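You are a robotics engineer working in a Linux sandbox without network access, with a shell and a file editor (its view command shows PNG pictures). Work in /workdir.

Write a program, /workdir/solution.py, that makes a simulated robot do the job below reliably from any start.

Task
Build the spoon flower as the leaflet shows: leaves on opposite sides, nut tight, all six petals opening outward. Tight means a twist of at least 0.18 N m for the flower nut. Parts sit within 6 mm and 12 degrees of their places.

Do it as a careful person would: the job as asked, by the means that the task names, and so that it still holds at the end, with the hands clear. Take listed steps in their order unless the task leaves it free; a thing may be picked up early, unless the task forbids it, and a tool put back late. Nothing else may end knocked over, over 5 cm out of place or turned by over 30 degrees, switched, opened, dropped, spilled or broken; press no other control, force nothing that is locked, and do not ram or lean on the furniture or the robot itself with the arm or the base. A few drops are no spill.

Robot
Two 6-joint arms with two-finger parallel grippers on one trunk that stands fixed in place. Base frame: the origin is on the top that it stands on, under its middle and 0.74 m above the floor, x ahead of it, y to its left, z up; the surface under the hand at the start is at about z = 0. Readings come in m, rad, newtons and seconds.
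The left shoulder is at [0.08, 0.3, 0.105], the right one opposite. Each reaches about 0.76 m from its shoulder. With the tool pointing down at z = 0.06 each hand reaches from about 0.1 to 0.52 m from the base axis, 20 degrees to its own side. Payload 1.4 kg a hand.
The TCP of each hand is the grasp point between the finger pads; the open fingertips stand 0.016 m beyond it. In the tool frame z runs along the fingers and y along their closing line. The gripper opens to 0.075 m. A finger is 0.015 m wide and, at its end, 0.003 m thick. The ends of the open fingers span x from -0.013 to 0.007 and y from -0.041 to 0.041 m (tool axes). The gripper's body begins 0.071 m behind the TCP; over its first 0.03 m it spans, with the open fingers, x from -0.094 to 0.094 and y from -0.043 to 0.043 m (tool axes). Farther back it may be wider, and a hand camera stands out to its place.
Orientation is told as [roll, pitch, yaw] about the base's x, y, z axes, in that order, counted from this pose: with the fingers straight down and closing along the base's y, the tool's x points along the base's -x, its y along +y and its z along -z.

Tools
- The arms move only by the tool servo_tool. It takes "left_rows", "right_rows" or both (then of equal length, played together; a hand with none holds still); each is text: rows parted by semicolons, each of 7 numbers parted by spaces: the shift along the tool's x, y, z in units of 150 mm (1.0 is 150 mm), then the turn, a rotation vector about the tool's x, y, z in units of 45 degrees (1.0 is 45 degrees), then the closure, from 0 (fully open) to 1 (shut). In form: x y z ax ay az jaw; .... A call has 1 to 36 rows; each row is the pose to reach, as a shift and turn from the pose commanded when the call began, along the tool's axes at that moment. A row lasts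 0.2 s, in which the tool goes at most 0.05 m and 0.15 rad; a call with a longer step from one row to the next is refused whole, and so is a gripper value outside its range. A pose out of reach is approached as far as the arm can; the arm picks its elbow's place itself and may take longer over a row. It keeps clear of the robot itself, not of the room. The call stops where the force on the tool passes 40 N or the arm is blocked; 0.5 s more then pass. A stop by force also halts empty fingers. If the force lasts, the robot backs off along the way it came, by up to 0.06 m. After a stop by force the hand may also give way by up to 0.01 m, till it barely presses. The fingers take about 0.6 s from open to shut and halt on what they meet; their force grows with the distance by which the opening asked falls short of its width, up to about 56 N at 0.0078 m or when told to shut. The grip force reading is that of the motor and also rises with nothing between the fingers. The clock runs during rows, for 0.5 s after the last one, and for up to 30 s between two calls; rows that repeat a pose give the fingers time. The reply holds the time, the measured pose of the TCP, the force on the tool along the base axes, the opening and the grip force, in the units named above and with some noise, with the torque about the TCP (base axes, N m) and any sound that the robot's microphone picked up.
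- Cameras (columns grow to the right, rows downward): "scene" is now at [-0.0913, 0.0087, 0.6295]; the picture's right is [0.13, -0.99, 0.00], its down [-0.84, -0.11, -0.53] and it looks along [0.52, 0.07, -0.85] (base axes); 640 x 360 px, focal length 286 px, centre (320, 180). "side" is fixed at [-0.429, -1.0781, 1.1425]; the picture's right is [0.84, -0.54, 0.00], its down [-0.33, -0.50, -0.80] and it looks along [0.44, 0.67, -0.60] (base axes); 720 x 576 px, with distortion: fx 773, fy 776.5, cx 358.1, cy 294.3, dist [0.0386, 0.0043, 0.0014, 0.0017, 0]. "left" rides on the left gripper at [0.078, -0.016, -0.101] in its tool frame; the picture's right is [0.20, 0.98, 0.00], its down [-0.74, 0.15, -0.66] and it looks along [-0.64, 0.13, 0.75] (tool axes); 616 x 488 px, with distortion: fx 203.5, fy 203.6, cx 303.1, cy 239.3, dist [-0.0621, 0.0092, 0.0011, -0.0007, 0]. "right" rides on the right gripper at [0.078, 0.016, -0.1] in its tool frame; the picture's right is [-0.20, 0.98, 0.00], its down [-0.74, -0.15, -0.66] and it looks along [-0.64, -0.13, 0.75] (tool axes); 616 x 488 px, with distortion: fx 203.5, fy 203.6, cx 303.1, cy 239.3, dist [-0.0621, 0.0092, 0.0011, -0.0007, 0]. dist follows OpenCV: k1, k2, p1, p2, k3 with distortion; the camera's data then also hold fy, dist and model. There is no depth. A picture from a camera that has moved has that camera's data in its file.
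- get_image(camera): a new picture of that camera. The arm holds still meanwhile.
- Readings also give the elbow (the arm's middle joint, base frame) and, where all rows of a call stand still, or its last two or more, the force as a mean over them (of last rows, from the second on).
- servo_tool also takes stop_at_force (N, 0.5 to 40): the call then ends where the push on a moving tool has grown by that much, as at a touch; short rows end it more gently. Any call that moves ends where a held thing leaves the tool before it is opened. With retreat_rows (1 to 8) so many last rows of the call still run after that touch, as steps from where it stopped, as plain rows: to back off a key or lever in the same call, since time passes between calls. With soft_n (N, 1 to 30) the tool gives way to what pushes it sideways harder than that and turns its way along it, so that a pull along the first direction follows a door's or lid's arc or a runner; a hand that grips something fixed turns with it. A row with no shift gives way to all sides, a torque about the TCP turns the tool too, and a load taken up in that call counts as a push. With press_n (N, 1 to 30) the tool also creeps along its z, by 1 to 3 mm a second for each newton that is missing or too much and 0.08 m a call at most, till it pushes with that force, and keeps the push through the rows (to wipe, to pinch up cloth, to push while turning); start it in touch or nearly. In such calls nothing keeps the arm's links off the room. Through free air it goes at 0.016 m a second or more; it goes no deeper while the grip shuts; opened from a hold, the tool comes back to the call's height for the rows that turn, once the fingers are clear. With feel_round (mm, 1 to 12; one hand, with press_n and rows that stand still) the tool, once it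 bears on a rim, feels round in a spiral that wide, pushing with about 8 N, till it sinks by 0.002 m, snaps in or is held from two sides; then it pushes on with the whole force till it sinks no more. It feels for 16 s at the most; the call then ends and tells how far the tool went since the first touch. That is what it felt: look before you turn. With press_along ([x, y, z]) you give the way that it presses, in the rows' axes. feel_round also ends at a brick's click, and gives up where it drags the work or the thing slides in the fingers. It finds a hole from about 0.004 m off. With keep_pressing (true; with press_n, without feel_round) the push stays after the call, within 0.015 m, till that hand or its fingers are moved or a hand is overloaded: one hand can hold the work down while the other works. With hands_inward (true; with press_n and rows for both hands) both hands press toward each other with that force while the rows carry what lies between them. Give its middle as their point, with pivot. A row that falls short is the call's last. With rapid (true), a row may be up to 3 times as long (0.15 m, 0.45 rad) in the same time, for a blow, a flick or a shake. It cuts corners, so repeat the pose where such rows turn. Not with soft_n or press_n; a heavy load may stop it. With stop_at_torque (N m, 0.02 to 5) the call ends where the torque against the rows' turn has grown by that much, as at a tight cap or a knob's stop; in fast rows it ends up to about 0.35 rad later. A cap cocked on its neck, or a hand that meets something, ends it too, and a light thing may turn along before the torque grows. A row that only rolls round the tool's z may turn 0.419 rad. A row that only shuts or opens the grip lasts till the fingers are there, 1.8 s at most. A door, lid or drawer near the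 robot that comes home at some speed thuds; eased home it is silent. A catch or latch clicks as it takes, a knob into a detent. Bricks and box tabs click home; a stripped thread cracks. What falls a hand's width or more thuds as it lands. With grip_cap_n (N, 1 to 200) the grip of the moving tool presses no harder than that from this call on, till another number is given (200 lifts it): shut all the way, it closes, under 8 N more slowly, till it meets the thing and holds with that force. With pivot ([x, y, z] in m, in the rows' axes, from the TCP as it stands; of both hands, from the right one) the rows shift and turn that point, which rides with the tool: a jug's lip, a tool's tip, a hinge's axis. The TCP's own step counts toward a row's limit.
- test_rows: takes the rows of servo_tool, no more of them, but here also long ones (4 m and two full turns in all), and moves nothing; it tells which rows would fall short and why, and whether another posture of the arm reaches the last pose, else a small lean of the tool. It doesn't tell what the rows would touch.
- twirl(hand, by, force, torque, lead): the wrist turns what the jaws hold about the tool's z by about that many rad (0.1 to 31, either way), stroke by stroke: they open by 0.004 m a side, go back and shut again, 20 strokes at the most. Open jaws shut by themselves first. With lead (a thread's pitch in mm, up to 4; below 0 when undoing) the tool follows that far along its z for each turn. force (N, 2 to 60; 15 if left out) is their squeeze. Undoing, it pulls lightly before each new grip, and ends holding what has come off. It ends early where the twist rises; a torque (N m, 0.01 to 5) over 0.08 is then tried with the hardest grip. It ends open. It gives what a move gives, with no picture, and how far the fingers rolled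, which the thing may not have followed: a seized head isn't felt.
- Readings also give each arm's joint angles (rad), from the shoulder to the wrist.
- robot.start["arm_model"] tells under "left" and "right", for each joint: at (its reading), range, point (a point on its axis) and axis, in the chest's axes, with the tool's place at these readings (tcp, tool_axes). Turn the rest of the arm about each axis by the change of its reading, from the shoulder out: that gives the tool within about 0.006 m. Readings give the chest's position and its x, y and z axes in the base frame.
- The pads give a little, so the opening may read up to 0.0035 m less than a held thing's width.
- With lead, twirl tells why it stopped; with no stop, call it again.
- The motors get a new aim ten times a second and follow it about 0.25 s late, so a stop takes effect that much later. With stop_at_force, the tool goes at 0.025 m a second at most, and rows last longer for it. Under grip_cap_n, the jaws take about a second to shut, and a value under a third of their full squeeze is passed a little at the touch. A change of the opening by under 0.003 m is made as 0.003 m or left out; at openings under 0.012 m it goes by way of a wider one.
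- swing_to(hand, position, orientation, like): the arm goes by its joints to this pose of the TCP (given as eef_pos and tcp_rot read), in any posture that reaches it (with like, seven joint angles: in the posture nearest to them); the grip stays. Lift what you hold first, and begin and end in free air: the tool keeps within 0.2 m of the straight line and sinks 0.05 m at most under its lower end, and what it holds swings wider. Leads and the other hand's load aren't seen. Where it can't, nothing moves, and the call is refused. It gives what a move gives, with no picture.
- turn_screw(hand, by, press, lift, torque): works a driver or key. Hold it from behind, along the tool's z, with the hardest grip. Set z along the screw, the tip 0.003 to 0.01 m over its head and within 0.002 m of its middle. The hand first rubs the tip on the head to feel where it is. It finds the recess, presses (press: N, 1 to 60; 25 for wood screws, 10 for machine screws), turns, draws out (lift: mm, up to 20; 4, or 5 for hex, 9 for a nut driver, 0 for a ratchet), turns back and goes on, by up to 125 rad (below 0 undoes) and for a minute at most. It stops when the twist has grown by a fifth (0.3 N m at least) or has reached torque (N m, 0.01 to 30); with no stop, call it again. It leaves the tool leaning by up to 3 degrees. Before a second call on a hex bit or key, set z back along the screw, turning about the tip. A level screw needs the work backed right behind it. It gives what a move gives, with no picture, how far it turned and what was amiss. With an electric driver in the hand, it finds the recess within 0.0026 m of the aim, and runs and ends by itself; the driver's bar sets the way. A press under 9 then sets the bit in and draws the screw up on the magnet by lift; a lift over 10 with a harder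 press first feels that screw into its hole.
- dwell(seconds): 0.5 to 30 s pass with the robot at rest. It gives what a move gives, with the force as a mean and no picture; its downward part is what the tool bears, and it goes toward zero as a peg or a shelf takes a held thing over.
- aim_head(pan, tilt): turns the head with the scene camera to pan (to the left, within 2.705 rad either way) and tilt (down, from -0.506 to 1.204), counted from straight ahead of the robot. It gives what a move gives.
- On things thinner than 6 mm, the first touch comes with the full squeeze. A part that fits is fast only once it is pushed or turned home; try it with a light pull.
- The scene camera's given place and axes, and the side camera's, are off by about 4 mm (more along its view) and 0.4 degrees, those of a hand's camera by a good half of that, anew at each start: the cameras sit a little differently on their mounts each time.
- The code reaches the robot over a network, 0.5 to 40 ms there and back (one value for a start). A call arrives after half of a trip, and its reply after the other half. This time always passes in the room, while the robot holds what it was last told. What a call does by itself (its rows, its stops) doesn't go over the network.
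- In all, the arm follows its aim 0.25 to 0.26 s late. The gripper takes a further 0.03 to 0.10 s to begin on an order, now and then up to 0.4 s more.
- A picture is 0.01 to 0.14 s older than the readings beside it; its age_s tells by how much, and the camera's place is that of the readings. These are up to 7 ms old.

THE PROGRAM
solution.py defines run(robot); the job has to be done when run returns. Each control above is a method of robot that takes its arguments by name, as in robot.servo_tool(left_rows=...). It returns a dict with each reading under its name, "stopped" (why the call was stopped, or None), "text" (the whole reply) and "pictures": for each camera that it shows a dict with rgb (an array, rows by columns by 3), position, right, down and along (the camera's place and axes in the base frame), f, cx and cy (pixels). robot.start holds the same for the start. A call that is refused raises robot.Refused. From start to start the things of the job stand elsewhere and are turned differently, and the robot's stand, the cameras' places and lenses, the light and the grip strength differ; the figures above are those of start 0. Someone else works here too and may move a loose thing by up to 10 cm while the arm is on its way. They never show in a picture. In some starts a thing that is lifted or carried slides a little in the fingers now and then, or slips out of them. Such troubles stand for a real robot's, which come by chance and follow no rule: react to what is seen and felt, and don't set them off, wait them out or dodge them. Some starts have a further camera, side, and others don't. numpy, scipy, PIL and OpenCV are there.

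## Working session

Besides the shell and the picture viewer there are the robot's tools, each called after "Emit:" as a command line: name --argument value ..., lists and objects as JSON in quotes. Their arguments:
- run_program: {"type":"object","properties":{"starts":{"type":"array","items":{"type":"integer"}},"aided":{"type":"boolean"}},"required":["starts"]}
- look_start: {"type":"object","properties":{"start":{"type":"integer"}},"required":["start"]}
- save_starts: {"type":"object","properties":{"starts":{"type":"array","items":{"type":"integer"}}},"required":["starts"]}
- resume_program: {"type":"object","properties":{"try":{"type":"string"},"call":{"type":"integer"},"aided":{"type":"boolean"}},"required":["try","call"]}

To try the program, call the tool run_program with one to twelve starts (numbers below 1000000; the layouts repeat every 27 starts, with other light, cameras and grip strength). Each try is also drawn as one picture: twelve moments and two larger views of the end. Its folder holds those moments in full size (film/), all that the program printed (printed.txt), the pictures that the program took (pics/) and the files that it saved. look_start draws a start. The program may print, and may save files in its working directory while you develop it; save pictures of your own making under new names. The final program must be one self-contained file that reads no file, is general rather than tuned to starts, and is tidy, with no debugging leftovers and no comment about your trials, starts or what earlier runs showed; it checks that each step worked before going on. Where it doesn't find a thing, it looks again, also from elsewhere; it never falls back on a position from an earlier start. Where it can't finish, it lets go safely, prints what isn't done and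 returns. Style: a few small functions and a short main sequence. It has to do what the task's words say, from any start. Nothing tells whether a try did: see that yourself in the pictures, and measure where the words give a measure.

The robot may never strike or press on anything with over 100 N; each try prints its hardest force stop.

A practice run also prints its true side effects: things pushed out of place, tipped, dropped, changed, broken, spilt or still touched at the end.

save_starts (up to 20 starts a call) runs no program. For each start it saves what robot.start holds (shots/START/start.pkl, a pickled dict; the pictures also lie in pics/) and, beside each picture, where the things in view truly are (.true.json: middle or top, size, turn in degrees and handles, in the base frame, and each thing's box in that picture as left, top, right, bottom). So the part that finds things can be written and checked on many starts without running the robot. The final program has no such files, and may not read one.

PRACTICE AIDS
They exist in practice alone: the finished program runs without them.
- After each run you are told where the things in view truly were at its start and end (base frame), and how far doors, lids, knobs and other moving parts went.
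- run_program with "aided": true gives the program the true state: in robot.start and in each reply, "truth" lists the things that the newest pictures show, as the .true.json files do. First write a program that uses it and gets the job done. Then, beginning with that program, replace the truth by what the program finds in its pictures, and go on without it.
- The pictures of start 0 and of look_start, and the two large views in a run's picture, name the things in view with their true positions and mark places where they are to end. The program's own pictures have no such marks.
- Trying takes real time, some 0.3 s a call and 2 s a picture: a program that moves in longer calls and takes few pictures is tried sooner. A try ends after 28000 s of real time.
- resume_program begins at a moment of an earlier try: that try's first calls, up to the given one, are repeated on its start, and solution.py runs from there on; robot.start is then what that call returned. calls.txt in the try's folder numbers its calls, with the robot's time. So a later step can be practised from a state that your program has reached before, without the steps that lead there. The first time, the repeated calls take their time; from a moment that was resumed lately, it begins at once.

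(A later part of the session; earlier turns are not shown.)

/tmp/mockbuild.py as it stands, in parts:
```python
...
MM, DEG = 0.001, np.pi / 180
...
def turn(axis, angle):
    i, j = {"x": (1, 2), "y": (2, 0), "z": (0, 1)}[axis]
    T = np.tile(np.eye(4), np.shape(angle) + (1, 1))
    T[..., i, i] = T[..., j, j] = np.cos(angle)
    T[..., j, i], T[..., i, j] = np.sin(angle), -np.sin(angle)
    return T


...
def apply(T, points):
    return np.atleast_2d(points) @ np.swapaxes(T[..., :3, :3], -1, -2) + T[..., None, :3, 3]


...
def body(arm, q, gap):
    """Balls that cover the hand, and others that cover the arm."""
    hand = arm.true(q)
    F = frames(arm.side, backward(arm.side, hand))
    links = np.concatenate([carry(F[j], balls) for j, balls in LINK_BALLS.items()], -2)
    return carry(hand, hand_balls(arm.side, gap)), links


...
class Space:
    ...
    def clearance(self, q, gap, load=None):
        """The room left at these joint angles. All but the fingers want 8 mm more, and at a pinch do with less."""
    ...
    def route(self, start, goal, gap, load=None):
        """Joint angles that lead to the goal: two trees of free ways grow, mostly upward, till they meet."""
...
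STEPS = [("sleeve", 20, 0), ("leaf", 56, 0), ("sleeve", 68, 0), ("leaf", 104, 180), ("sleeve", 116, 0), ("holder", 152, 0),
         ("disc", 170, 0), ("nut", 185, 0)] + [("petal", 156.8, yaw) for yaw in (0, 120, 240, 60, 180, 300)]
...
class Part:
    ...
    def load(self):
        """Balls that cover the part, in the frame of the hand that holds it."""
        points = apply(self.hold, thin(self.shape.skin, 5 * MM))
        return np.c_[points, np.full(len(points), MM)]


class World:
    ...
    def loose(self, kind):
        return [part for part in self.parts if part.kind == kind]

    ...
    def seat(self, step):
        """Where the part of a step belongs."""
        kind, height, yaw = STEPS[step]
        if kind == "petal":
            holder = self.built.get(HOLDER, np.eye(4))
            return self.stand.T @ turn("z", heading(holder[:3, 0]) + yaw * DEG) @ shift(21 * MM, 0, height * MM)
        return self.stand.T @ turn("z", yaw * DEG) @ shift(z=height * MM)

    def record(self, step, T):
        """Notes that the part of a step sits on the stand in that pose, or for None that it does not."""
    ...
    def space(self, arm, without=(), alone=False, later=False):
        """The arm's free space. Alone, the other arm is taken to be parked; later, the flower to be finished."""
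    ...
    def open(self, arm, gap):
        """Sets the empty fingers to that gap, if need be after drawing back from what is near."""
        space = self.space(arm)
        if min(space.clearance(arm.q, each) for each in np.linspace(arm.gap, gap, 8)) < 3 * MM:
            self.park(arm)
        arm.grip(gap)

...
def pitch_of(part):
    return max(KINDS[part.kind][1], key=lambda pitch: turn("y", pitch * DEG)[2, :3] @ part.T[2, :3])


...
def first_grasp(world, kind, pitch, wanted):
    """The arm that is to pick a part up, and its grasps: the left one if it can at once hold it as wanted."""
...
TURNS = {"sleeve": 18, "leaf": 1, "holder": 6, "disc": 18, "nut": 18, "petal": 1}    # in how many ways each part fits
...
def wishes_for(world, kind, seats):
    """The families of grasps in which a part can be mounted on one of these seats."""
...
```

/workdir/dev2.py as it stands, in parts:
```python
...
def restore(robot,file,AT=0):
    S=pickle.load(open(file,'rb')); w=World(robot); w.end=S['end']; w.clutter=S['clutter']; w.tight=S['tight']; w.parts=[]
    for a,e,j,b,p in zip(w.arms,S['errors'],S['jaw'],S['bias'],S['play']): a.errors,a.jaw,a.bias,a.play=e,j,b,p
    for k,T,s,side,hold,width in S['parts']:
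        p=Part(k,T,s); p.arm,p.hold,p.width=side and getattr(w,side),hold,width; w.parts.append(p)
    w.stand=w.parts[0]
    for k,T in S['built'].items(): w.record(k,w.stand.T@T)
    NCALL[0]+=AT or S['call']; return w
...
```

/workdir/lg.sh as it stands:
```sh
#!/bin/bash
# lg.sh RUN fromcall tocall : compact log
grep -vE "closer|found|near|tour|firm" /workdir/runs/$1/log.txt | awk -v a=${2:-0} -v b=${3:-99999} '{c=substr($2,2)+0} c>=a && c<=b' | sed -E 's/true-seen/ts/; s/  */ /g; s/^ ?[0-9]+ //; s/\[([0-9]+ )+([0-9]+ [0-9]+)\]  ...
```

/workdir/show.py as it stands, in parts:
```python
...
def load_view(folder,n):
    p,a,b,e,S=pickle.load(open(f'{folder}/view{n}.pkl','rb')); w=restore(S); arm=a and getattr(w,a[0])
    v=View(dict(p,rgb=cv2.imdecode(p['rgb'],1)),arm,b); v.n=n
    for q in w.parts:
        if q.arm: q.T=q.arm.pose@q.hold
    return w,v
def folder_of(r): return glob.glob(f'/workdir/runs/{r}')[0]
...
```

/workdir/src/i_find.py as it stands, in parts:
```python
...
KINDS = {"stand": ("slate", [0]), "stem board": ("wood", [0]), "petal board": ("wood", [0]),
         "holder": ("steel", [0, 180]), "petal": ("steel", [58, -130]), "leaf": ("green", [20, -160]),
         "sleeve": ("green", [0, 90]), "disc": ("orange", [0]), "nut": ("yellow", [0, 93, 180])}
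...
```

View /workdir/v/a.png

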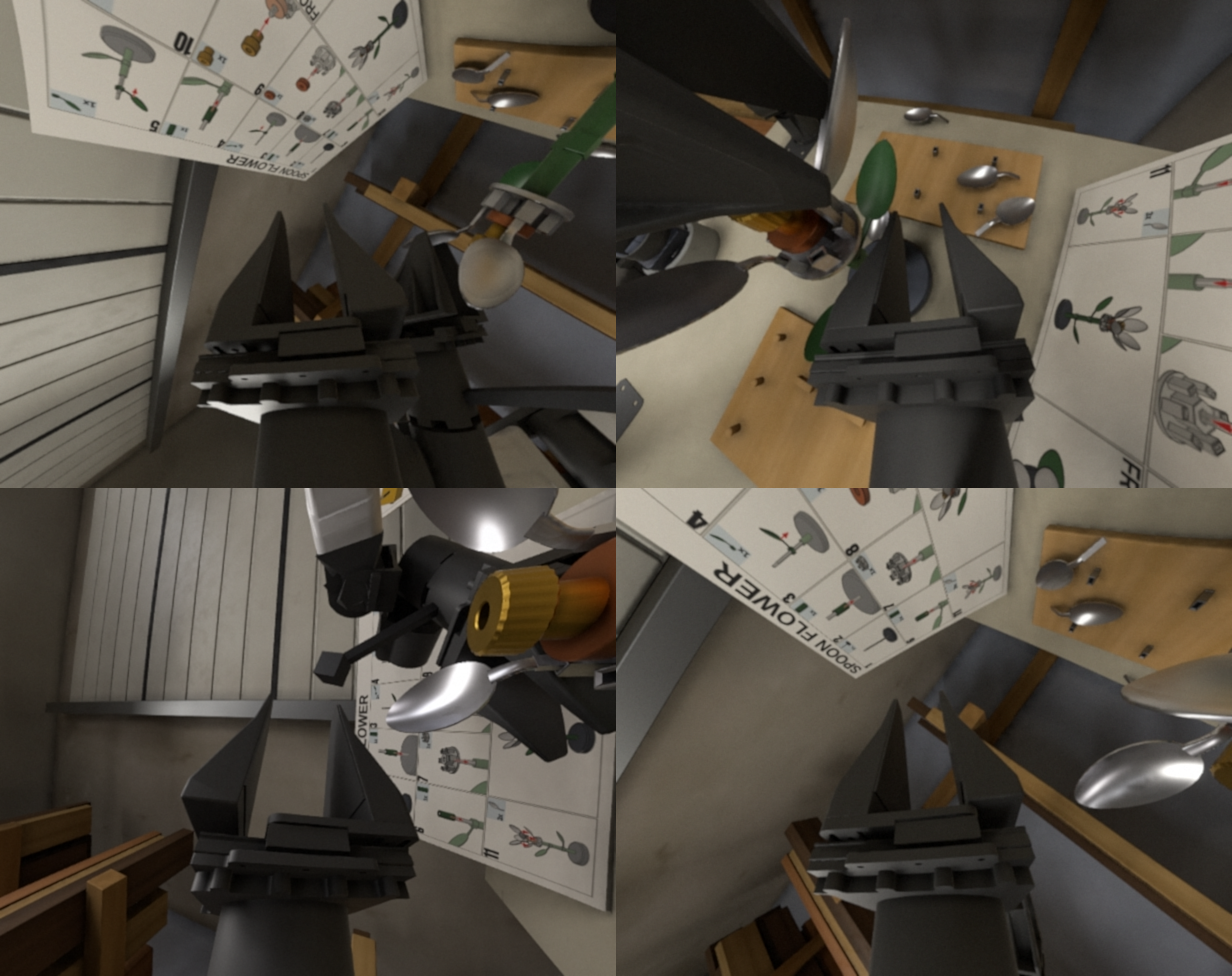

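```bash
cd /workdir && cat > t62.py <<'EOF'
from show import *
np.set_printoptions(precision=1,suppress=True,linewidth=200)
f=folder_of('058_start123')
w,v=load_view(f,263); w2,v2=load_view(f,264)
print(w.built.keys(), w2.built.keys())
S=pickle.load(open(f+'/fail1482.pkl','rb')); w.clutter=S['clutter']
w.record(9,w.seat(9))
for a,b in (w.left,w2.left),(w.right,w2.right):
    sp=w.space(a); q=np.linspace(a.q,b.q,25); print(a.side,sp.clearance(q,a.gap)/MM)
    hand,links=body(a,q,a.gap); fl=cKDTree(apply(w.stand.T,w.stand.shape.skin)); d=fl.query(hand[...,:3])[0]-hand[...,3]
    print('  flower',d.min(1)/MM,d.argmin(1)); print('  links',(fl.query(links[...,:3])[0]-links[...,3]).min(1)/MM)
    print('  route',[x/DEG for x in sp.route(a.q,b.q,a.gap)])
    a.q=b.q
EOF
OMP_NUM_THREADS=1 timeout 100 python3 t62.py; grep -n "def viewpoint" -A62 src/j_survey.py
```

```text
dict_keys([0, 1, 2, 3, 4, 6, 7, 5, 8, 9]) dict_keys([0, 1, 2, 3, 4, 6, 7, 5, 8, 9])
left [18.6 24.6 27.  33.7 40.2 48.3 57.4 66.9 76.6 84.2 84.8 85.6 86.3 83.9 79.1 74.7 70.7 67.2 64.2 61.6 59.7 57.3 54.8 53.  51.9]
  flower [ 18.6  25.6  37.2  49.8  58.   58.9  62.2  66.9  71.4  75.8  82.1  90.   99.5 110.5 122.8 136.5 151.5 167.7 176.6 184.6 193.7 204.2 216.1 229.6 244.5] [15 20 20 25 98 98 98 98 98 98 98 98 98 98 98 98 98 98 40 40 40 40 40 40 40]
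  links [102.5 109.  116.8 125.6 135.3 141.5 148.5 156.4 165.1 174.5 184.4 194.9 205.7 216.9 228.4 240.2 252.2 264.4 273.8 274.2 274.6 275.  275.3 275.7 276. ]
  route [array([  8.9, -20.7,  74.9,  79.7,  -1.3,  -0.5])]
right [-1000.      6.1     0.8    -0.     -3.1    -3.     -3.1   -11.3   -18.5   -23.3   -21.7   -22.5   -24.1   -18.4   -13.3   -12.6   -12.8   -12.3   -11.3    -7.3    -7.4    -2.9    -4.2     2.3
    15.6]
  flower [ 11.8   6.1   0.8  -0.   -3.1  -3.   -1.1  -7.3 -14.5 -19.3 -17.7 -18.5 -20.1 -14.4  -9.3  -8.8  -9.4  -8.3  -7.3  -5.8  -7.4  -2.9  -4.2   2.3  15.6] [60 65 65 70 70 70 70 88 88 88 88 89 89 89 85 36 37 96 96 32 30 30 26 25 25]
  links [82.6 77.9 72.3 65.7 59.8 53.6 47.  41.2 36.2 32.2 29.3 27.6 27.2 28.  30.1 33.3 37.4 42.3 47.9 54.  60.6 67.6 75.  82.6 90.5]
  route [array([ 53.5,  28.1,  62.1,  30.3,  13.8, -46.1])]
96:def viewpoint(space, point, eyes, rises, size):
97-    """The hand pose from which the camera adds most to what these eyes tell of a thing of that size at the point.
98-    It looks down at a slope between the rises. Returns the doubt that is left and the pose."""
99-    def told(eye):
100-        ray = unit(point - eye)
101-        return (np.eye(3) - ray[:, :, None] * ray[:, None]) / np.maximum(norm(point - eye, axis=1), 0.1 + size)[:, None, None] ** 2
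102-
103-    arm = space.arm
104-    hand, camera = outlooks(arm, [point], (0.09 + size, 0.5), rises)
105-    good = in_sight(arm, camera, point, 20 * MM)[:, 0]
106-    hand, eye = hand[good], camera[good, :3, 3]
107-    doubt = np.trace(inv(told(np.reshape(eyes, (-1, 3))).sum(0) + told(eye) + 5 * np.eye(3)), axis1=1, axis2=2)
108-    for some in np.array_split(np.argsort(doubt), 1 + len(doubt) // 100):
109-        some = some[unhidden(space, point, eye[some], size)]
110-        for i in some[space.clearance(arm.joints(hand[some]), arm.gap) > 10 * MM]:
111-            if apart(np.c_[np.linspace(point, eye[i], 60), np.zeros(60)], space.other) > 3 * MM:
112-                return doubt[i], hand[i]
113-    return np.inf, None
114-
115-
116-def look_closer(world, point, count, rises, size, used=()):
117-    """Near pictures of a point from different sides, and from others than those already used."""
118-    views = []
119-    for _ in range(count):
120-        eyes = [view.eye for view in [*used, *views]]
121-        doubt, T, arm = min(((*viewpoint(world.space(arm, alone=True), point, eyes, rises, size), arm) for arm in world.arms),
122-                            key=first)
123-        with contextlib.suppress(Failed):
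124-            if T is not None:
125-                world.move(arm, T)
126-                if apart(np.c_[np.linspace(point, (T @ arm.mount())[:3, 3], 30), np.full(30, size)], world.space(arm).other) < 0:
127-                    world.park(world.other(arm))
128-                views.append(world.look(arm))
129-    return views
130-
131-
132-def find_fixtures(world, views):
133-    """Finds the stand and the boards, and by them the errors of the arms. The boards are much alike, so both ways are tried."""
134-    def score(kind, T):
135-        return np.concatenate([evidence(SHAPES[kind], T, view, 2)[2] for view in views]).mean()
136-
137-    votes, poses, trials = Votes(views, world.end), [], []
138-    for kind in FIXTURES:
139-        places = [p for p in votes.peaks(kind, 8) if all(norm(p[:2] - T[:2, 3]) > 0.1 for T in poses)]
140-        T, merit = max((guess(votes, kind, 0, p, yaw) for p in places for yaw in (0, np.pi / 2)),
141-                       key=lambda each: each[1], default=(None, 0))
142-        if merit < 0.15:
143-            raise Failed(f"the {kind} is not in sight")
144-        poses.append(T)
145-    for reaches in (50, 40, 30, 24, 18), (24, 18):
146-        things = [Part(kind, T) for kind, T in zip(FIXTURES, poses)]
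147-        calibrate(world, views, things, reaches + (12, 8, 4, 3, 2))
148-        for thing in things:
149-            thing.score, thing.T = max(((score(thing.kind, T), T) for T in thing.T @ turn("z", [0, np.pi])), key=first)
150-        trials.append(things)
151-        poses = [things[k].T for k in (0, 2, 1)]
152-    things = max(trials, key=lambda things: sum(thing.score for thing in things))
153-    calibrate(world, views, things, (18, 12, 8, 6, 4, 3, 2, 2))
154-    if min(score(thing.kind, thing.T) for thing in things) < (0.3 if world.built else 0.42):      # parts hide the stem
155-        raise Failed("the pictures of the stand and the boards do not agree")
156-    return things
157-
158-
```

```bash
cd /workdir && grep -n "clearance" src/*.py | grep -v "^src/f_room" | cut -c1-170; W=200 ./lg.sh 058_start131 735 1170 | head -70; W=200 ./lg.sh 058_start131 1380 1470
```

```text
src/e_arm.py:78:    def travel(self, goal, clearance=None):
src/e_arm.py:81:        room = ndimage.minimum_filter1d(clearance(rows), 3) if clearance else np.ones(len(rows))
src/g_world.py:100:            arm.travel(q, functools.partial(space.clearance, gap=arm.gap, load=load))
src/g_world.py:105:        with_it, alone = (self.space(arm, alone=alone).clearance(q, arm.gap, part and part.load()) for alone in (False, True))
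src/g_world.py:121:        if min(space.clearance(arm.q, each) for each in np.linspace(arm.gap, gap, 8)) < 3 * MM:
src/g_world.py:132:        self.follow(arm, folded[np.minimum(self.space(arm).clearance(folded, arm.gap), 0.02).argmax()])
src/g_world.py:140:            if part and self.space(other).clearance(other.q, other.gap, part.load()) < 4 * MM:
src/h_grasp.py:5:LEAST = -4.5 * MM                      # the clearance that has to do where nothing else works
src/h_grasp.py:67:    """The least clearance over stations, each a stack of hand poses and a gap. Near the joints' limits it counts less."""
src/h_grasp.py:76:            room[good] = np.minimum(room[good], space.clearance(each[good], gap))
src/j_survey.py:54:    good = good[world.space(arm, alone=True).clearance(q[good], arm.gap) > 15 * MM]
src/j_survey.py:110:        for i in some[space.clearance(arm.joints(hand[some]), arm.gap) > 10 * MM]:
src/k_pick.py:146:    room = world.space(left, alone=True).clearance(left.joints(poses), left.gap, part.load())
src/l_mount.py:27:    """The clearance with which the hand can bring the part to each seat in each grasp, and let go."""
c737 v148 mounted 101
c737 v148 MOUNT 5 holder
c737 v148 take left holder [462.76 -2.2 18.98] tilt 25 rel 25 merit 12.0
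c757 v149 FAILED in close_on the holder is not in the left hand as it should be ['close_on', 'check_hold'] [67 68] []
c757 v149 put left [ 125.54 -101.12 0. ]
c833 v172 fixtures 43
c898 v191 SURVEY stand [358.44 95.49 -0.08] yaw -92 ho58/1/0 pe72/1/1 pe71/1/1 pe69/1/0 pe65/1/0 pe64/1/-0 pe60/1/2 di73/1/0 nu80/1/0 323
c898 v191 MOUNT 5 holder
c898 v191 take left holder [123.16 -97.31 8.92] tilt 25 rel 25 merit 12.0
c922 v192 FAILED in close_on the holder is not in the left hand as it should be ['close_on', 'check_hold'] [72 72] []
c922 v192 put left [241.17 97.09 7.64]
c993 v215 fixtures 34
c1047 v232 SURVEY stand [358.44 95.49 -0.08] yaw -92 ho63/1/0 pe73/1/0 pe72/1/0 pe71/1/0 pe67/1/1 pe65/1/-0 pe62/1/0 di79/1/0 nu83/1/0 324
c1047 v232 MOUNT 5 holder
c1047 v232 take left holder [242. 98.88 8.66] tilt 25 rel 25 merit 12.0
c1060 v233 closed [66 65] gap 48.0 moved [-0.66 -0.54 0.14 0.19 -0.09 -0.26] miss [-0.18 -0. -0.33]
c1065 v233 enter [-33.75 10.99 70.54 75.56 9.39 25.86]
c1073 v235 [51 32] [ 0.88 1.6 5.82 0.67 -0.37 -0.05] hold [-0.2 0.9 -0.2 -0. -0. -0. ] ts [-0.53 0.13 -0.47] yaw -91.0/88 tilt 1/0.8
c1079 v237 [60 64] [ 0.8 1.27 1.44 0.39 -0.28 -0.01] hold [ 0. -0. 0.1 -0. -0. -0. ] ts [-0.82 0.21 -1.09] yaw -91.0/88 tilt 0/0.5
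c1085 v239 [59 62] [ 0.64 1.81 1.28 0.5 -0.28 -0.06] hold [ 0.1 0.4 0. -0. -0. -0. ] ts [-0.29 0.36 0.07] yaw -91.0/88 tilt 0/0.6
c1091 v241 [60 63] [ 0.89 2.4 1.11 0.53 -0.33 0. ] hold [-0.3 -0.6 -0.4 -0. 0. -0. ] ts [-0.71 0.1 -0.76] yaw -91.0/88 tilt 0/0.6
c1097 v243 [59 63] [ 0.82 1.06 1.33 0.36 -0.22 -0.01] hold [-0.3 0.1 -0. -0. -0. -0. ] ts [-0.02 0.19 -0.98] yaw -91.0/88 tilt 0/0.4
c1100 v243 P [ 0.6 0.6 -9.5]
c1102 v245 [66 63] [ -0.15 0.04 -11.68 0.92 -0.68 0.09] hold [-0.5 -0.8 0.9 -0. -0. -0. ] ts [-0.1 1.26 -0.97] yaw -91.0/88 tilt 1/1.1
c1105 v245 lowered [-0.89 -0.5 -0.39 0.09 0.08 -0.19] [-4.4 -5. 0.8]
c1116 v247 mounted 95
c1116 v247 MOUNT 6 disc
c1116 v247 take left disc [258.27 159.83 3.66] tilt 22 rel 22 merit 7.9
c1130 v248 closed [76 76] gap 30.0 moved [-0.17 -0.76 0.3 -0.11 0.15 -0.22] miss [0.36 0. 0.07]
c1134 v248 enter [-36.47 12.4 69.09 76.31 -3.53 -4.27]
c1143 v250 [52 77] [-2.83 3.35 7.46 0.9 0.54 -0.12] hold [-0.2 0.5 -1.6 0. 0. -0. ] ts [ 1.02 -0.57 -0.95] yaw -24.0/28 tilt 1/1.1
c1149 v252 [29 36] [-1.34 1.94 0.67 -7.09 -4.16 0.12] hold [ 0.8 -0. -0.2 -0. -8.9 0. ] ts [ 0.59 -0.37 -1.13] yaw -30.0/29 tilt 9/8.2
c1155 v254 [53 61] [-0.74 1.22 -3.23 0.75 0.46 -0.01] hold [ 0.4 -0.4 -0.1 0. -0. -0. ] ts [ 0.18 0.31 -1.27] yaw -30.0/28 tilt 1/0.9
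c1161 v256 [54 64] [ 0.09 0.6 -4.51 0.99 0.61 0.05] hold [ 0. -0.1 0.2 -0. 0. 0. ] ts [ 0.13 -0.53 -0.99] yaw -30.0/28 tilt 1/1.2
c1164 v256 P [ -0.3 1.3 -16.7]
c1166 v258 [58 65] [ -0.02 1.56 -18.53 2.09 0.82 0.3 ] hold [-0.2 -0.3 0.5 0. -0. -0. ] ts [ 0.64 -0.27 -0.97] yaw -30.0/29 tilt 2/2.2
c1166 v258 lowered [-0.02 1.56 0.47 2.09 0.82 0.3 ] []
c1167 v258 FAILED in mount the left arm does not reach that far ['mount', '_ghook', 'glide', 'wiggle'] [] []
c1380 v326 SURVEY stand [358.44 95.49 -0.08] yaw -92 pe71/1/0 pe71/1/1 pe66/1/0 pe63/1/0 pe60/1/-0 pe57/1/0 nu82/1/0 669
c1380 v326 MISSING disc 1
c1387 v328 MOUNT 7 nut
c1387 v328 take left nut [ 174.05 -133.96 12.92] tilt 30 rel 30 merit 12.0
c1408 v329 closed [75 75] gap 26.1 moved [ 8.3 5.74 0.6 1.41 -1.3 -0.15] miss [-8.74 0. -8.28]
c1411 v329 enter [-35.94 3.35 81.68 65.22 -3.93 -3.05]
c1419 v331 FAILED in the nut has swung in the grip ['measure'] [30 45 46 47 36 40 48 39] []
c1432 v335 inspect [46 47 47 48 46 46 48 46 42] hold [ 2.2 -0.2 -0.9 3.2 4.1 -9.4] ts [ 3.83 -0.92 3.13] yaw -105.0/-35 tilt 155/72.1 33
c1435 v335 enter [-39.4 -13.18 104.66 39.95 -10.82 4.02]
c1442 v337 FAILED in the nut has swung in the grip ['measure'] [42 35 45 39 37 45 45 48] []
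c1457 v341 inspect [40 39 38 39 39 39 38 39 40] hold [ 0.5 -2.9 1.7 3.6 31.5 -7.2] ts [ 0.51 0.04 -5.62] yaw 67.0/-21 tilt 25/85.1 50
c1457 v341 FAILED in bring the nut cannot be mounted as the hand holds it ['bring'] [] []
c1457 v341 put left [198.5 306.21 24.71]
```

```bash
cd /workdir && sed -n 1,95p src/j_survey.py; sed -n 158,275p src/j_survey.py
```

```text
# ---------------------------------------------------------------- looking over the bench

def bench_end(view):
    """The y of the bench's left end."""
    cells = grid((-0.05, 0.5), (-0.2, 1.1), (0, 0), 4 * MM)[:, :, 0]
    pixels = view.project(cells)
    tone, shown = sample(tones(view), pixels), view.shows(pixels)
    usual = np.median(tone[shown & (abs(cells) < 0.2).all(-1)], 0)
    bare = shown & (abs(tone - usual) < [0.55, 0.1, 0.15]).all(-1)
    label = cv2.connectedComponents(bare.astype(np.uint8))[1]
    bare &= np.bincount(label.ravel())[label] > 400
    return cells[0, np.flatnonzero(bare.sum(0) > 8)[-1], 1]


def wake(world):
    """Lifts both hands and finds the bench's end, which the left arm may hide in any one picture."""
    world.robot.aim_head(pan=0.4, tilt=1.05)
    views = [world.look()]
    for arm in world.arms:
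        if abs(arm.q[0]) > 0.4:         # turned aside, it may reach past the bench, so it first draws in
            arm.travel(np.r_[arm.q[0], np.array([-15, 107, 85]) * DEG, arm.q[4:]])
        arm.travel(FOLDED + [arm.q[0].clip(-0.4, 0.4), 0, 0, 0, 0, 0])
    views.append(world.look())
    world.left.travel(FOLDED - [0.4, 0, 0, 0, 0, 0])
    world.end = max(bench_end(view) for view in views + [world.look()])


def outlooks(arm, points, distances, rises):
    """Random hand poses in reach, and their cameras, that look down on one of the points from those distances and slopes."""
    def draw(low, high):
        return RNG.uniform(low, high, 30000)

    camera = (shift(*RNG.choice(points, 30000).T) @ turn("z", draw(-np.pi, np.pi)) @ turn("y", np.arccos(-draw(*rises)))
              @ shift(z=-np.exp(draw(*np.log(distances)))) @ turn("z", draw(-np.pi, np.pi))
              @ turn("x", draw(-0.3, 0.7)) @ turn("y", draw(-0.7, 0.7)))
    camera = camera[slack(arm.joints(camera @ inv(arm.mount()))) > 0.12]
    return camera @ inv(arm.mount()), camera


def in_sight(arm, cameras, targets, margin):
    """Which targets lie in the picture of each camera pose, by that margin beside the arm's own hand."""
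    P = apply(inv(cameras), targets)
    shown = (abs(P[..., :2]) + 2 * margin < [1.3, 1.05] * P[..., 2:]).all(-1)
    for solid in hand_solids(arm.gap):
        shown[shown] = ~solid.hides(arm.mount()[:3, 3], apply(arm.mount(), P[shown]), margin)
    return shown


def lookouts(world, arm, targets, count, covered, height):
    """Hand poses that show the targets from near by, above all those that are little covered so far."""
    hand, camera = outlooks(arm, targets, (height - 0.07, 0.42), (0.7, 1))
    q, eye = arm.joints(hand), camera[:, :3, 3]
    good = np.flatnonzero((camera[:, 2, 2] < -0.55) & (abs(eye[:, 2] - height) < 0.09) & (hand[:, 2, 3] > height - 0.11))[:2500]
    good = good[world.space(arm, alone=True).clearance(q[good], arm.gap) > 15 * MM]
    q, hand, eye = q[good], hand[good], eye[good, None]
    worth = in_sight(arm, camera[good], targets, 5 * MM) * eye[..., 2] / np.maximum(norm(targets - eye, axis=-1), height) ** 5
    chosen = []
    for _ in range(count if len(good) else 0):
        best = np.log(20 + covered + worth).sum(1).argmax()
        chosen.append(best)
        covered += worth[best]
        worth[norm(eye - eye[best], axis=(1, 2)) < 0.08] *= 0.2
    return hand[sorted(chosen, key=lambda i: q[i, 5])]


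def tour(world, counts, height, used=()):
    """So many pictures of the work place by each hand's camera, from about that height, to add to those already used."""
    targets = grid((0.02, 0.62), (world.end - 0.76, world.end), (0, 0), 0.05).reshape(-1, 3)
    targets = targets[cKDTree(world.clutter).query(targets)[0] > 0.02]
    views, covered = [], np.zeros(len(targets))
    for view in used:
        covered += view.shows(view.project(targets)) * view.eye[2] / np.maximum(norm(targets - view.eye, axis=1), height) ** 5
    for arm, count in zip((world.right, world.left), counts):
        for T in lookouts(world, arm, targets, count, covered, height):
            with contextlib.suppress(Failed):
                world.move(arm, T)
                views.append(world.look(arm))
        world.park(arm)
    return views


def high_tour(world):
    """A tour on which the hands keep above all that may stand on the bench."""
    for arm in world.arms:
        world.park(arm)
    world.unseen = taken_up(2, world.stand.shape.points[:, 2].max() + 6 * MM)
    return tour(world, (10, 13), 0.27)


def unhidden(space, point, eyes, size):
    """From which of these eyes no other thing hides one of that size at the point."""
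    sight = point + unit(eyes - point)[..., None, :] * np.arange(size, 0.09 + size, 2 * MM)[:, None]
    return space.tree.query(sight)[0].min(-1) > 3 * MM



def missing(world, kind):
    return sum(STEPS[step][0] == kind for step in world.to_do()) - len(world.loose(kind))


def find_parts(world, votes, kind, places, earlier):
    """Adds the missing parts of a kind that lie at these places or where they were seen earlier.
    Doubtful ones are looked at again from near by."""
    def is_new(part, others):
        alike = [apply(p.T, p.shape.skin) for p in others if p.kind == "stand" or KINDS[p.kind][0] == KINDS[kind][0]]
        skin = apply(part.T, part.shape.skin)
        return (cKDTree(np.vstack(alike)).query(skin)[0] < 4 * MM).mean() < 0.35 and skin[:, 2].mean() > 0 > skin[:, 2].min() - 0.03

    def by_score(parts):
        return sorted(parts, key=lambda part: -part.score)

    def away(place, parts):
        return all(norm(place - part.middle) > 0.025 for part in parts if part.kind == kind)

    found = []
    guesses = [examine(votes, kind, part.middle, [part.T]) for part in earlier if part.kind == kind and away(part.middle, world.parts)]
    guesses += [examine(votes, kind, place) for place in places if away(place, world.parts + votes.checked)]
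    for part in by_score(guesses):
        if sum(each.score > 0.52 for each in found) < missing(world, kind) and part.score > 0.28 and is_new(part, world.parts + found):
            if part.score < 0.62:
                for view in look_closer(world, part.middle, 2, (0.55, 1), 0.04):
                    votes.add(view)
                part = examine(votes, kind, part.middle, [part.T], 3)
                if part.score < 0.36:
                    votes.checked.append(part)
            if all(norm(part.middle - each.middle) > 0.01 for each in found):
                found.append(part)
    for part in by_score(found):
        if missing(world, kind) and part.score > 0.42 and is_new(part, world.parts):
            world.parts.append(part)


def find_loose(world, votes, earlier):
    """Finds the parts for the steps that are left. While some are missing, it looks from further places."""
    for attempt in range(3):
        views = tour(world, (3, 8), 0.19, votes.views)
        calibrate(world, votes.views + views, world.parts, (12, 10, 8, 6, 4, 3, 2))
        for view in views:
            votes.add(view)
        for kind in "holder", "petal", "leaf", "sleeve", "disc", "nut":
            if missing(world, kind):
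                find_parts(world, votes, kind, votes.peaks(kind, 2 * len(world.loose(kind)) + 2 * missing(world, kind) + 6 + 6 * attempt), earlier)
        if missing(world, "petal"):
            find_parts(world, votes, "petal", votes.tiles(), [])
        if len(world.parts) == len(FIXTURES) + len(world.to_do()):
            break


def flats(stand, views):
    """How far the stem's flats are turned in the stand's frame, by the steps in tone across the stem."""
    turns, cells = np.arange(-30, 30) * DEG, grid((0, 0), (-7 * MM, 7 * MM), (0.135, 0.166), 0.1 * MM)[0]
    merit = np.zeros(len(turns))
    for view in views:
        eye = apply(inv(stand), view.eye)[0]
        strip = sample(tones(view), view.project(apply(stand @ turn("z", heading(eye)), cells)))
        step = np.sqrt(np.median(norm(np.gradient(ndimage.uniform_filter1d(strip, 30, 1), axis=0), axis=-1), 1))
        step -= ndimage.gaussian_filter1d(step, 8)
        angles = wrap(turns - heading(eye), np.pi / 3)[:, None] + np.array([-90, -30, 30, 90]) * DEG
        corners = np.sin(angles) / (1 / (4.65 * MM) - np.cos(angles) / norm(eye[:2]))
        alone = np.minimum(np.diff(corners, prepend=-1), np.diff(corners, append=1)).clip(max=MM) / (2 * MM) + 0.5
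        shifts = np.linspace(-MM, MM, 21)[:, None, None]
        merit += (alone * np.interp(corners + shifts, cells[:, 0, 1], step)).sum(-1).max(0)
    return turns[merit.argmax()]


def by_leaves(stand, votes):
    """How far the stand is turned in its frame, by where the pictures show its leaves."""
    turns, skin = np.arange(-180, 180, 2) * DEG, stand.shape.skin
    blades = skin[(norm(skin[:, :2], axis=1) > 0.035) & (abs(skin[:, 2] - 0.1) < 0.055)][::20]
    points = apply(stand.T @ turn("z", turns), blades)
    seen = [vote(view, points, view.colours) for view in votes.views]
    return turns[sum(weight * (label == list(COLOURS).index("green")) for label, weight in seen).sum(1).argmax()]


def level(part):
    """Takes a part that seems nearly to lie as it would on level ground to do just that."""
    up = turn("y", pitch_of(part) * DEG)[2, :3]
    lean = np.cross(up, part.T[2, :3])
    if norm(lean) * np.ptp(part.shape.points, axis=0).max() < 4 * MM:
        part.T = part.T @ shift(*part.shape.middle) @ twist(np.r_[0, 0, 0, lean]) @ shift(*-part.shape.middle)


def survey(world):
    """Looks over the bench and finds the stand, the loose parts and all that is in the way."""
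    stand, known, views = world.stand, world.stand.T, high_tour(world)
    things = find_fixtures(world, views)
    votes = Votes(views, world.end)
    world.end = votes.bench_end()
    stand.T = shift(*things[0].T[:2, 3]) @ turn("z", heading(stand.T[:3, 0]))
    if LEAF in world.built and norm(stand.T - known) > 5 * MM:
        stand.T = stand.T @ turn("z", by_leaves(stand, votes))
    earlier, world.parts = world.parts, [stand] + things[1:]
    world.clutter = clutter(views, world.parts, world.end)
    votes.discount(world.clutter)
    world.unseen = [[(-2, -2, 0), (2, 2, 0.045)]]       # till the loose parts are known, the hands keep above them
    find_loose(world, votes, earlier)
    near = look_closer(world, apply(stand.T, [0, 0, 0.16])[0], 4, (0.1, 0.6), 0.035 if HOLDER in world.built else 0.012)
    world.unseen = []
    calibrate(world, votes.views + near, world.parts, (12, 10, 8, 6, 4, 3, 2, 2, 1.5))
    for part in world.parts[len(FIXTURES):]:
        level(part)
    yaw = heading(stand.T[:3, 0])
    if LEAF not in world.built:
        yaw = wrap(yaw + flats(stand.T, near) + np.pi / 2, np.pi / 3) - np.pi / 2
    stand.T = shift(*stand.T[:3, 3]) @ turn("z", yaw)
    if LEAF in world.built and (abs(untwist(inv(known) @ stand.T)) < np.repeat([3 * MM, 10 * DEG], 3)).all():
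        stand.T = known
    world.clutter = clutter(views, world.parts, world.end)
```

```bash
cd /workdir && cat > t63.py <<'EOF'
import pickle,glob,sys,numpy as np
np.set_printoptions(precision=1,suppress=True,linewidth=200)
for r in sorted(glob.glob(f'runs/{sys.argv[1]}')):
    print(r); last=None; out=[]
    N=len(glob.glob(r+'/view*.pkl'))
    for n in range(0,N,int(sys.argv[2])):
        S=pickle.load(open(f'{r}/view{n}.pkl','rb'))[4]
        if not S: continue
        b=np.degrees(np.r_[S['bias'][0],S['bias'][1]])
        if len(sys.argv)>3:
            if last is None or abs(b-last).max()>0.15: print(n,'c',S['call'],b,np.degrees(S['q'][0])); last=b
        else: out.append(b)
    if out: print('  max',abs(np.array(out)).max(0))
EOF
python3 t63.py '058*' 4; python3 t63.py 058_start131 1 all | cut -c1-170 | head -70
```

```text
runs/058_start111
  max [0.3 0.7 0.5 1.1 0.4 0.3 0.3 1.6 1.6 1.3 1.1 0.6]
runs/058_start112
  max [0.4 0.9 0.5 0.8 0.8 0.6 0.4 0.5 0.3 0.8 0.3 0.6]
runs/058_start118
  max [0.4 0.9 0.5 0.8 0.7 0.4 0.4 0.9 0.8 1.  0.6 0.7]
runs/058_start120
  max [0.4 1.2 0.6 0.9 0.7 0.4 0.8 0.6 1.3 0.6 0.7 1.2]
runs/058_start123
  max [0.3 1.1 0.9 1.4 0.6 0.4 1.  0.9 0.4 0.9 0.3 0.3]
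runs/058_start124
  max [0.3 1.1 0.7 0.9 0.4 0.2 0.5 1.  0.5 0.7 0.8 0.6]
runs/058_start126
  max [0.4 0.9 0.7 1.3 0.4 0.3 0.4 0.6 0.6 0.8 0.8 0.3]
runs/058_start131
  max [1.1 1.3 1.6 1.6 1.1 1.3 0.1 0.7 0.1 0.3 0.4 0.1]
runs/058_start134
  max [0.3 0.6 0.6 1.1 0.5 0.5 0.1 0.8 0.6 0.8 0.6 0.4]
runs/058_start131
0 c 4 [0. 0. 0. 0. 0. 0. 0. 0. 0. 0. 0. 0.] [-0.5 24.6 75.8 79.7  0.7 -0.9]
47 c 154 [ 0.1  0.8  0.1 -0.   0.2  0.1  0.   0.   0.   0.   0.   0. ] [-71.9  31.9  79.2  48.9  41.   65.6]
48 c 170 [ 0.1  0.6 -0.2  0.6  0.2  0.   0.   0.   0.   0.   0.   0. ] [-33.9 -10.2  96.9  46.3   2.2   3.8]
56 c 245 [ 0.1  0.5 -0.1  0.7  0.2  0.1  0.1  0.6 -0.1  0.1  0.4  0.1] [-36.3  -9.6 137.6  12.1  25.3  63.4]
57 c 272 [ 0.2  0.5 -0.2  0.   0.3  0.1  0.1  0.7  0.   0.3 -0.  -0. ] [-54.4  -2.  120.6  63.8 -12.9 -61.4]
58 c 285 [ 0.2  0.8 -0.2  0.3  0.1  0.2  0.1  0.7  0.   0.3 -0.  -0. ] [-33.   10.2  71.6  74.    9.7  26.5]
60 c 294 [ 0.1  0.5  0.1  0.3  0.1  0.2  0.1  0.7  0.   0.3 -0.  -0. ] [-31.6   4.2  81.3  64.9  13.   26.7]
62 c 299 [ 0.1  0.3  0.2  0.3  0.1  0.1  0.1  0.7  0.   0.3 -0.  -0. ] [-31.7   5.1  80.1  66.3  12.5  26.7]
64 c 305 [ 0.   0.4  0.   0.3  0.2  0.1  0.1  0.7  0.   0.3 -0.  -0. ] [-32.    5.7  79.5  66.6  12.3  26.6]
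66 c 311 [ 0.2  0.8 -0.1  0.3  0.1  0.1  0.1  0.7  0.   0.3 -0.  -0. ] [-31.9   5.6  79.7  66.5  12.1  26.5]
72 c 346 [ 0.1  0.6  0.   0.2  0.2  0.1  0.1  0.7  0.   0.3 -0.  -0. ] [-22.3  -8.4 133.7   7.3  -6.1  -4.4]
73 c 361 [ 0.2  0.7 -0.2  0.5  0.2  0.2  0.1  0.7  0.   0.3 -0.  -0. ] [-32.6  -9.9  96.8  46.6   6.    7.8]
81 c 434 [ 0.1  0.7 -0.1  0.5  0.1  0.1  0.2  0.8 -0.1  0.2  0.1  0. ] [-47.7 -21.  149.4 -16.4  -4.5  90. ]
82 c 456 [ 0.1  0.7 -0.1  0.5  0.1  0.1  0.1  0.1 -0.1  0.1  0.1  0. ] [ 17.7 -20.9  75.6  79.2  -0.2   0.1]
124 c 597 [ 0.  -1.3  1.6 -1.6 -0.3  0.3  0.1  0.1 -0.1  0.1  0.1  0. ] [-75.2  45.   62.6  70.  -50.7 -99.9]
125 c 617 [ 0.4 -0.1  1.6 -0.6 -0.5  0.8  0.1  0.1 -0.1  0.1  0.1  0. ] [-31.5   5.7  79.9  66.9  13.   26.8]
127 c 625 [ 0.4  0.2  1.6 -0.5 -0.2  0.8  0.1  0.1 -0.1  0.1  0.1  0. ] [-31.8   4.6  82.2  64.2  12.7  26.6]
129 c 631 [ 0.3 -0.2  1.6 -0.4 -0.4  0.8  0.1  0.1 -0.1  0.1  0.1  0. ] [-31.9   4.8  82.1  64.   12.5  26.4]
139 c 681 [ 0.7  0.5  0.6 -0.5  0.2  1.2  0.1  0.1 -0.1  0.1  0.1  0. ] [-15.5  11.7 113.1   7.9  -0.3   1.6]
140 c 696 [ 0.4  0.1  1.3  0.1 -0.1  1.   0.1  0.1 -0.1  0.1  0.1  0. ] [-32.8 -10.3  97.5  46.5   5.9   7.7]
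142 c 704 [ 0.4  0.1  1.1  0.1 -0.2  1.   0.1  0.1 -0.1  0.1  0.1  0. ] [-32.9 -10.7  98.8  44.9   5.7   7.6]
148 c 745 [ 0.4 -0.3  1.6 -1.  -0.5  0.8  0.1  0.1 -0.1  0.1  0.1  0. ] [-34.8  47.2  50.6  67.4  19.6  58.7]
149 c 774 [ 0.1  0.1  1.6 -1.2 -0.7  0.3  0.1  0.1 -0.1  0.1  0.1  0. ] [  9.9 -20.4  74.7  80.3   0.2   0.4]
191 c 910 [ 0.2  0.1  1.6 -1.3 -0.1  0.4  0.1  0.1 -0.1  0.1  0.1  0. ] [-77.6  26.7  86.   62.   23.2  79.4]
192 c 936 [ 0.8  0.2  1.6 -0.8 -0.4  1.2  0.1  0.1 -0.1  0.1  0.1  0. ] [  9.4 -21.2  75.6  79.3   0.2  -0.3]
232 c 1054 [ 0.9  0.2  1.3 -0.4 -0.2  1.3  0.1  0.1 -0.1  0.1  0.1  0. ] [-44.9  -9.7 127.9  40.5  15.2  40. ]
233 c 1069 [ 0.3  0.1  1.6 -0.6 -0.4  0.9  0.1  0.1 -0.1  0.1  0.1  0. ] [-33.1  10.4  71.3  74.6   9.9  26.5]
237 c 1084 [ 0.3  0.1  1.6 -0.4 -0.5  0.8  0.1  0.1 -0.1  0.1  0.1  0. ] [-33.2   9.7  73.2  73.2   9.8  26.4]
239 c 1090 [ 0.3 -0.   1.6 -0.5 -0.5  0.8  0.1  0.1 -0.1  0.1  0.1  0. ] [-33.1   9.6  73.5  73.    9.8  26.4]
241 c 1096 [ 0.3 -0.2  1.6 -0.5 -0.5  0.8  0.1  0.1 -0.1  0.1  0.1  0. ] [-33.    9.6  73.5  72.8   9.9  26.5]
247 c 1124 [ 0.8  0.   1.4 -1.1 -0.3  1.2  0.1  0.1 -0.1  0.1  0.1  0. ] [-42.9  -5.  124.   59.5 -23.8 -92. ]
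248 c 1138 [ 0.3 -0.1  1.6 -0.9 -0.3  0.8  0.1  0.1 -0.1  0.1  0.1  0. ] [-36.   11.6  70.2  75.   -3.3  -3.7]
252 c 1154 [ 0.2 -1.   1.6 -1.6 -0.4  0.7  0.1  0.1 -0.1  0.1  0.1  0. ] [-35.5  22.   58.   85.6  -2.7  -3.4]
254 c 1160 [ 0.3 -0.7  1.6 -1.6 -0.3  0.8  0.1  0.1 -0.1  0.1  0.1  0. ] [-35.4  22.5  57.5  85.8  -2.6  -3.4]
328 c 1396 [ 0.1 -0.8  1.6 -1.6  0.1  0.4  0.1  0.1 -0.1  0.1  0.1  0. ] [-82.4  31.6  79.6  56.8 -29.5 -65. ]
329 c 1415 [ 0.4 -0.1  1.6 -0.5 -0.2  1.   0.1  0.1 -0.1  0.1  0.1  0. ] [-36.1   2.3  83.   63.3  -3.9  -3.5]
331 c 1424 [ 0.2 -0.1  1.6 -1.1  0.3  0.7  0.1  0.1 -0.1  0.1  0.1  0. ] [-90.1  22.9 109.1  18.7 -66.5  36.3]
335 c 1439 [ 0.5 -0.   1.5  0.1  0.3  1.1  0.1  0.1 -0.1  0.1  0.1  0. ] [-39.7 -13.7 105.7  38.  -10.7   4. ]
337 c 1448 [ 0.4  0.3  1.6 -0.6  0.4  1.1  0.1  0.1 -0.1  0.1  0.1  0. ] [-82.1  14.  135.5 -46.9 -62.5 -80.4]
341 c 1475 [ 1.1  0.2  0.3 -1.4 -1.1  0.7  0.1  0.1 -0.1  0.1  0.1  0. ] [ 16.6 -20.8  75.5  80.3   1.2   0.6]
```

```bash
cd /workdir && cat src/i_find.py | sed -n 1,30p; grep -n "def examine" -A42 src/i_find.py; grep -n '"nut"' src/c_shapes.py; cat > t64.py <<'EOF'
from t40 import *
w=restore('runs/058_start131/end.pkl'); w=restore(sorted(glob.glob('runs/058_start131/fail15*.pkl'))[-1])
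p=w.loose('nut')[0]; print(np.arccos(p.T[2,2])/DEG,pitch_of(p),p.middle, [t for t in pickle.load(open('runs/058_start131/end.pkl','rb'))['truth'] if t['name']=='flower nut'][-1])
for step in (0,1,3,4,5,6,7,8,9,10):
    w=restore(f'runs/058_start118/mount{step}.pkl')
    kind=STEPS[step][0]; seats = w.seat(step) @ turn("z", np.arange(TURNS[kind]) * 2 * np.pi / TURNS[kind]); W=wishes_for(w,kind,seats)
    for pitch in KINDS[kind][1]:
        print(step,kind,pitch,[(first_grasp(w,kind,pitch,x)[0].side,len(first_grasp(w,kind,pitch,x)[1].poses)) for x in W])
EOF
OMP_NUM_THREADS=1 timeout 300 python3 t64.py
```

```text
# ---------------------------------------------------------------- finding things in pictures

# Colours, as two channels less those of the bench.
COLOURS = {"bench": (0, 0), "wood": (0.34, 0.75), "green": (-0.65, 0.15), "orange": (0.8, 0.95), "yellow": (0.35, 1.5),
           "steel": (-0.07, -0.22), "slate": (-0.15, -0.48)}
STEEL = list(COLOURS).index("steel")
# Each kind of thing: its colour and the pitches in which it can lie.
KINDS = {"stand": ("slate", [0]), "stem board": ("wood", [0]), "petal board": ("wood", [0]),
         "holder": ("steel", [0, 180]), "petal": ("steel", [58, -130]), "leaf": ("green", [20, -160]),
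         "sleeve": ("green", [0, 90]), "disc": ("orange", [0]), "nut": ("yellow", [0, 93, 180])}
# Turns that leave a part's outline much the same.
TWINS = {kind: [frame @ turn(axis, np.pi) @ inv(frame) for axis in "xyz"] for kind, frame in BOWLS.items()}
TWINS["holder"] = turn("z", np.array([15, 30, 45]) * DEG)
PITCH = 3 * MM


def grid(x, y, z, pitch):
    return np.stack(np.meshgrid(*[np.arange(a, b + pitch / 2, pitch) for a, b in (x, y, z)], indexing="ij"), -1)


def bench_tone(views, cells):
    """The tone in which these pictures mostly show the cells."""
    tone = np.vstack([sample(tones(view), view.project(cells))[view.shows(view.project(cells))] for view in views])
    usual = np.median(tone, 0)
    for share in 0.6, 0.4, 0.3, 0.2, 0.2:
        usual = tone[np.argsort((abs(tone - usual) / [0.5, 0.1, 0.15]).max(1))[:int(len(tone) * share) + 1]].mean(0)
    return usual


def colours(tone, widest):
171:def examine(votes, kind, place, earlier=(), rounds=1):
172-    """The part of that kind that best suits the pictures of that place.
173-    Its score is the share of its edges that they show, and less if its colour is lacking."""
174-    shape, (colour, pitches), views = SHAPES[kind], KINDS[kind], votes.nearest(place)
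175-
176-    def best_of(poses, reaches=(5, 4, 3, 2, 2, 1.5)):
177-        return best_fit(shape, poses, views, [8 * MM] * 3 + [10 * DEG] * 3, reaches, loose=1.2 * MM, colour=colour)
178-
179-    if kind == "petal":
180-        guesses, reaches = [trace_petal(votes, pitch, place) for pitch in pitches + [0]], (5,)     # it may lean on something
181-    else:
182-        guesses = [guess(votes, kind, pitch, place, yaw) for pitch in pitches for yaw in (0, np.pi)]
183-        guesses, reaches = [T for T, merit in guesses if merit > 0.15], (10, 8, 6, 6)
184-    if len(views) < 2 or not guesses:
185-        return Part(kind, shift(*place), 0)
186-    T, met = best_of(guesses, reaches + (4, 3, 2, 2, 1.5))
187-    for _ in range(rounds if met.mean() > 0.28 else 0):
188-        T, met = best_of([T, *earlier] + [T @ twin for twin in TWINS.get(kind, ())])
189-        jolts = RNG.normal(size=(3, 6)) * np.repeat([1.5 * MM, 5 * DEG], 3)
190-        T, met = best_of([T] + [T @ shift(*shape.middle) @ twist(jolt) @ shift(*-shape.middle) for jolt in jolts])
191-    return Part(kind, T, met.mean() + 0.8 * min(0, votes.suit(kind, pitch_of(Part(kind, T)), T) - 0.25))
192-
193-
194-def clutter(views, things, end):
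195-    """Points on all else that stands on the bench: columns as high as most cameras see something unknown."""
196-    cells = grid((0.13, 0.73), (end - MAPPED, end - 0.04), (0, 0.28), 2 * PITCH).astype(np.float32)
197-    known = np.vstack([apply(thing.T, thing.shape.skin) for thing in things])
198-    against, votes = np.zeros((2,) + cells.shape[:-1], np.float32)
199-    for view in views:
200-        printed = norm(np.gradient(tones(view)[..., 0]), axis=0) > 0.04
201-        unknown = cv2.morphologyEx(np.uint8(printed | (view.colours > 0)), cv2.MORPH_CLOSE, np.ones((13, 13)))
202-        covered = np.zeros_like(unknown)
203-        for thing in things:
204-            for solid in thing.shape.solids:
205-                pixels = view.project(apply(thing.T, solid.points))
206-                cv2.fillConvexPoly(covered, cv2.convexHull(pixels.astype(np.int32)), 1)
207-        seen, weight = vote(view, cells, unknown & ~cv2.dilate(covered, np.ones((7, 7))))
208-        against, votes = against + weight * (1 - seen), votes + weight
209-    filled = np.minimum.accumulate(against <= 0.3 * votes, -1)
210-    filled &= filled[..., 2:3] & (cKDTree(known[:, :2]).query(cells[..., :1, :2])[0] > 0.01)
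211-    leaflet = (cells[..., :1, :2] - things[0].T[:2, 3] > [0.1, -0.25]).all(-1)      # behind the stand, it leans back from its foot
212-    filled &= ~leaflet | (cells[..., 2] < 0.01 + 2.1 * 2 * PITCH * np.cumsum(filled[..., :1] & leaflet, 0))
213-    return cells[filled & ~ndimage.binary_erosion(filled)].astype(float)
135:    "nut": Shape([drum(7.8, 0, 13), np.r_[drum(12.5, 14, 25), drum(11.5, 13, 26)]], [ring(4, 26)]),
71.5309475509006 93 [0.2  0.32 0.01] {'name': 'flower nut', 'centre': [0.205, 0.323, 0.012], 'size': [0.025, 0.025, 0.026], 'yaw': -3.0, 'tilt': 72, 'foot_top_z': [-0.008, 0.032], 'n': 445}
0 sleeve 0 [('left', 114)]
0 sleeve 90 [('left', 2)]
1 leaf 20 [('left', 8)]
1 leaf -160 [('right', 3)]
3 leaf 20 [('left', 2)]
3 leaf -160 [('right', 0)]
4 sleeve 0 [('left', 114)]
4 sleeve 90 [('left', 2)]
5 holder 0 [('left', 30)]
5 holder 180 [('right', 150)]
6 disc 0 [('left', 120)]
7 nut 0 [('left', 108)]
7 nut 93 [('right', 0)]
7 nut 180 [('right', 90)]
8 petal 58 [('right', 15), ('right', 16)]
8 petal -130 [('right', 14), ('right', 21)]
9 petal 58 [('left', 6), ('right', 10)]
9 petal -130 [('right', 10), ('right', 25)]
10 petal 58 [('left', 8), ('right', 19)]
10 petal -130 [('right', 11), ('right', 13)]
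```

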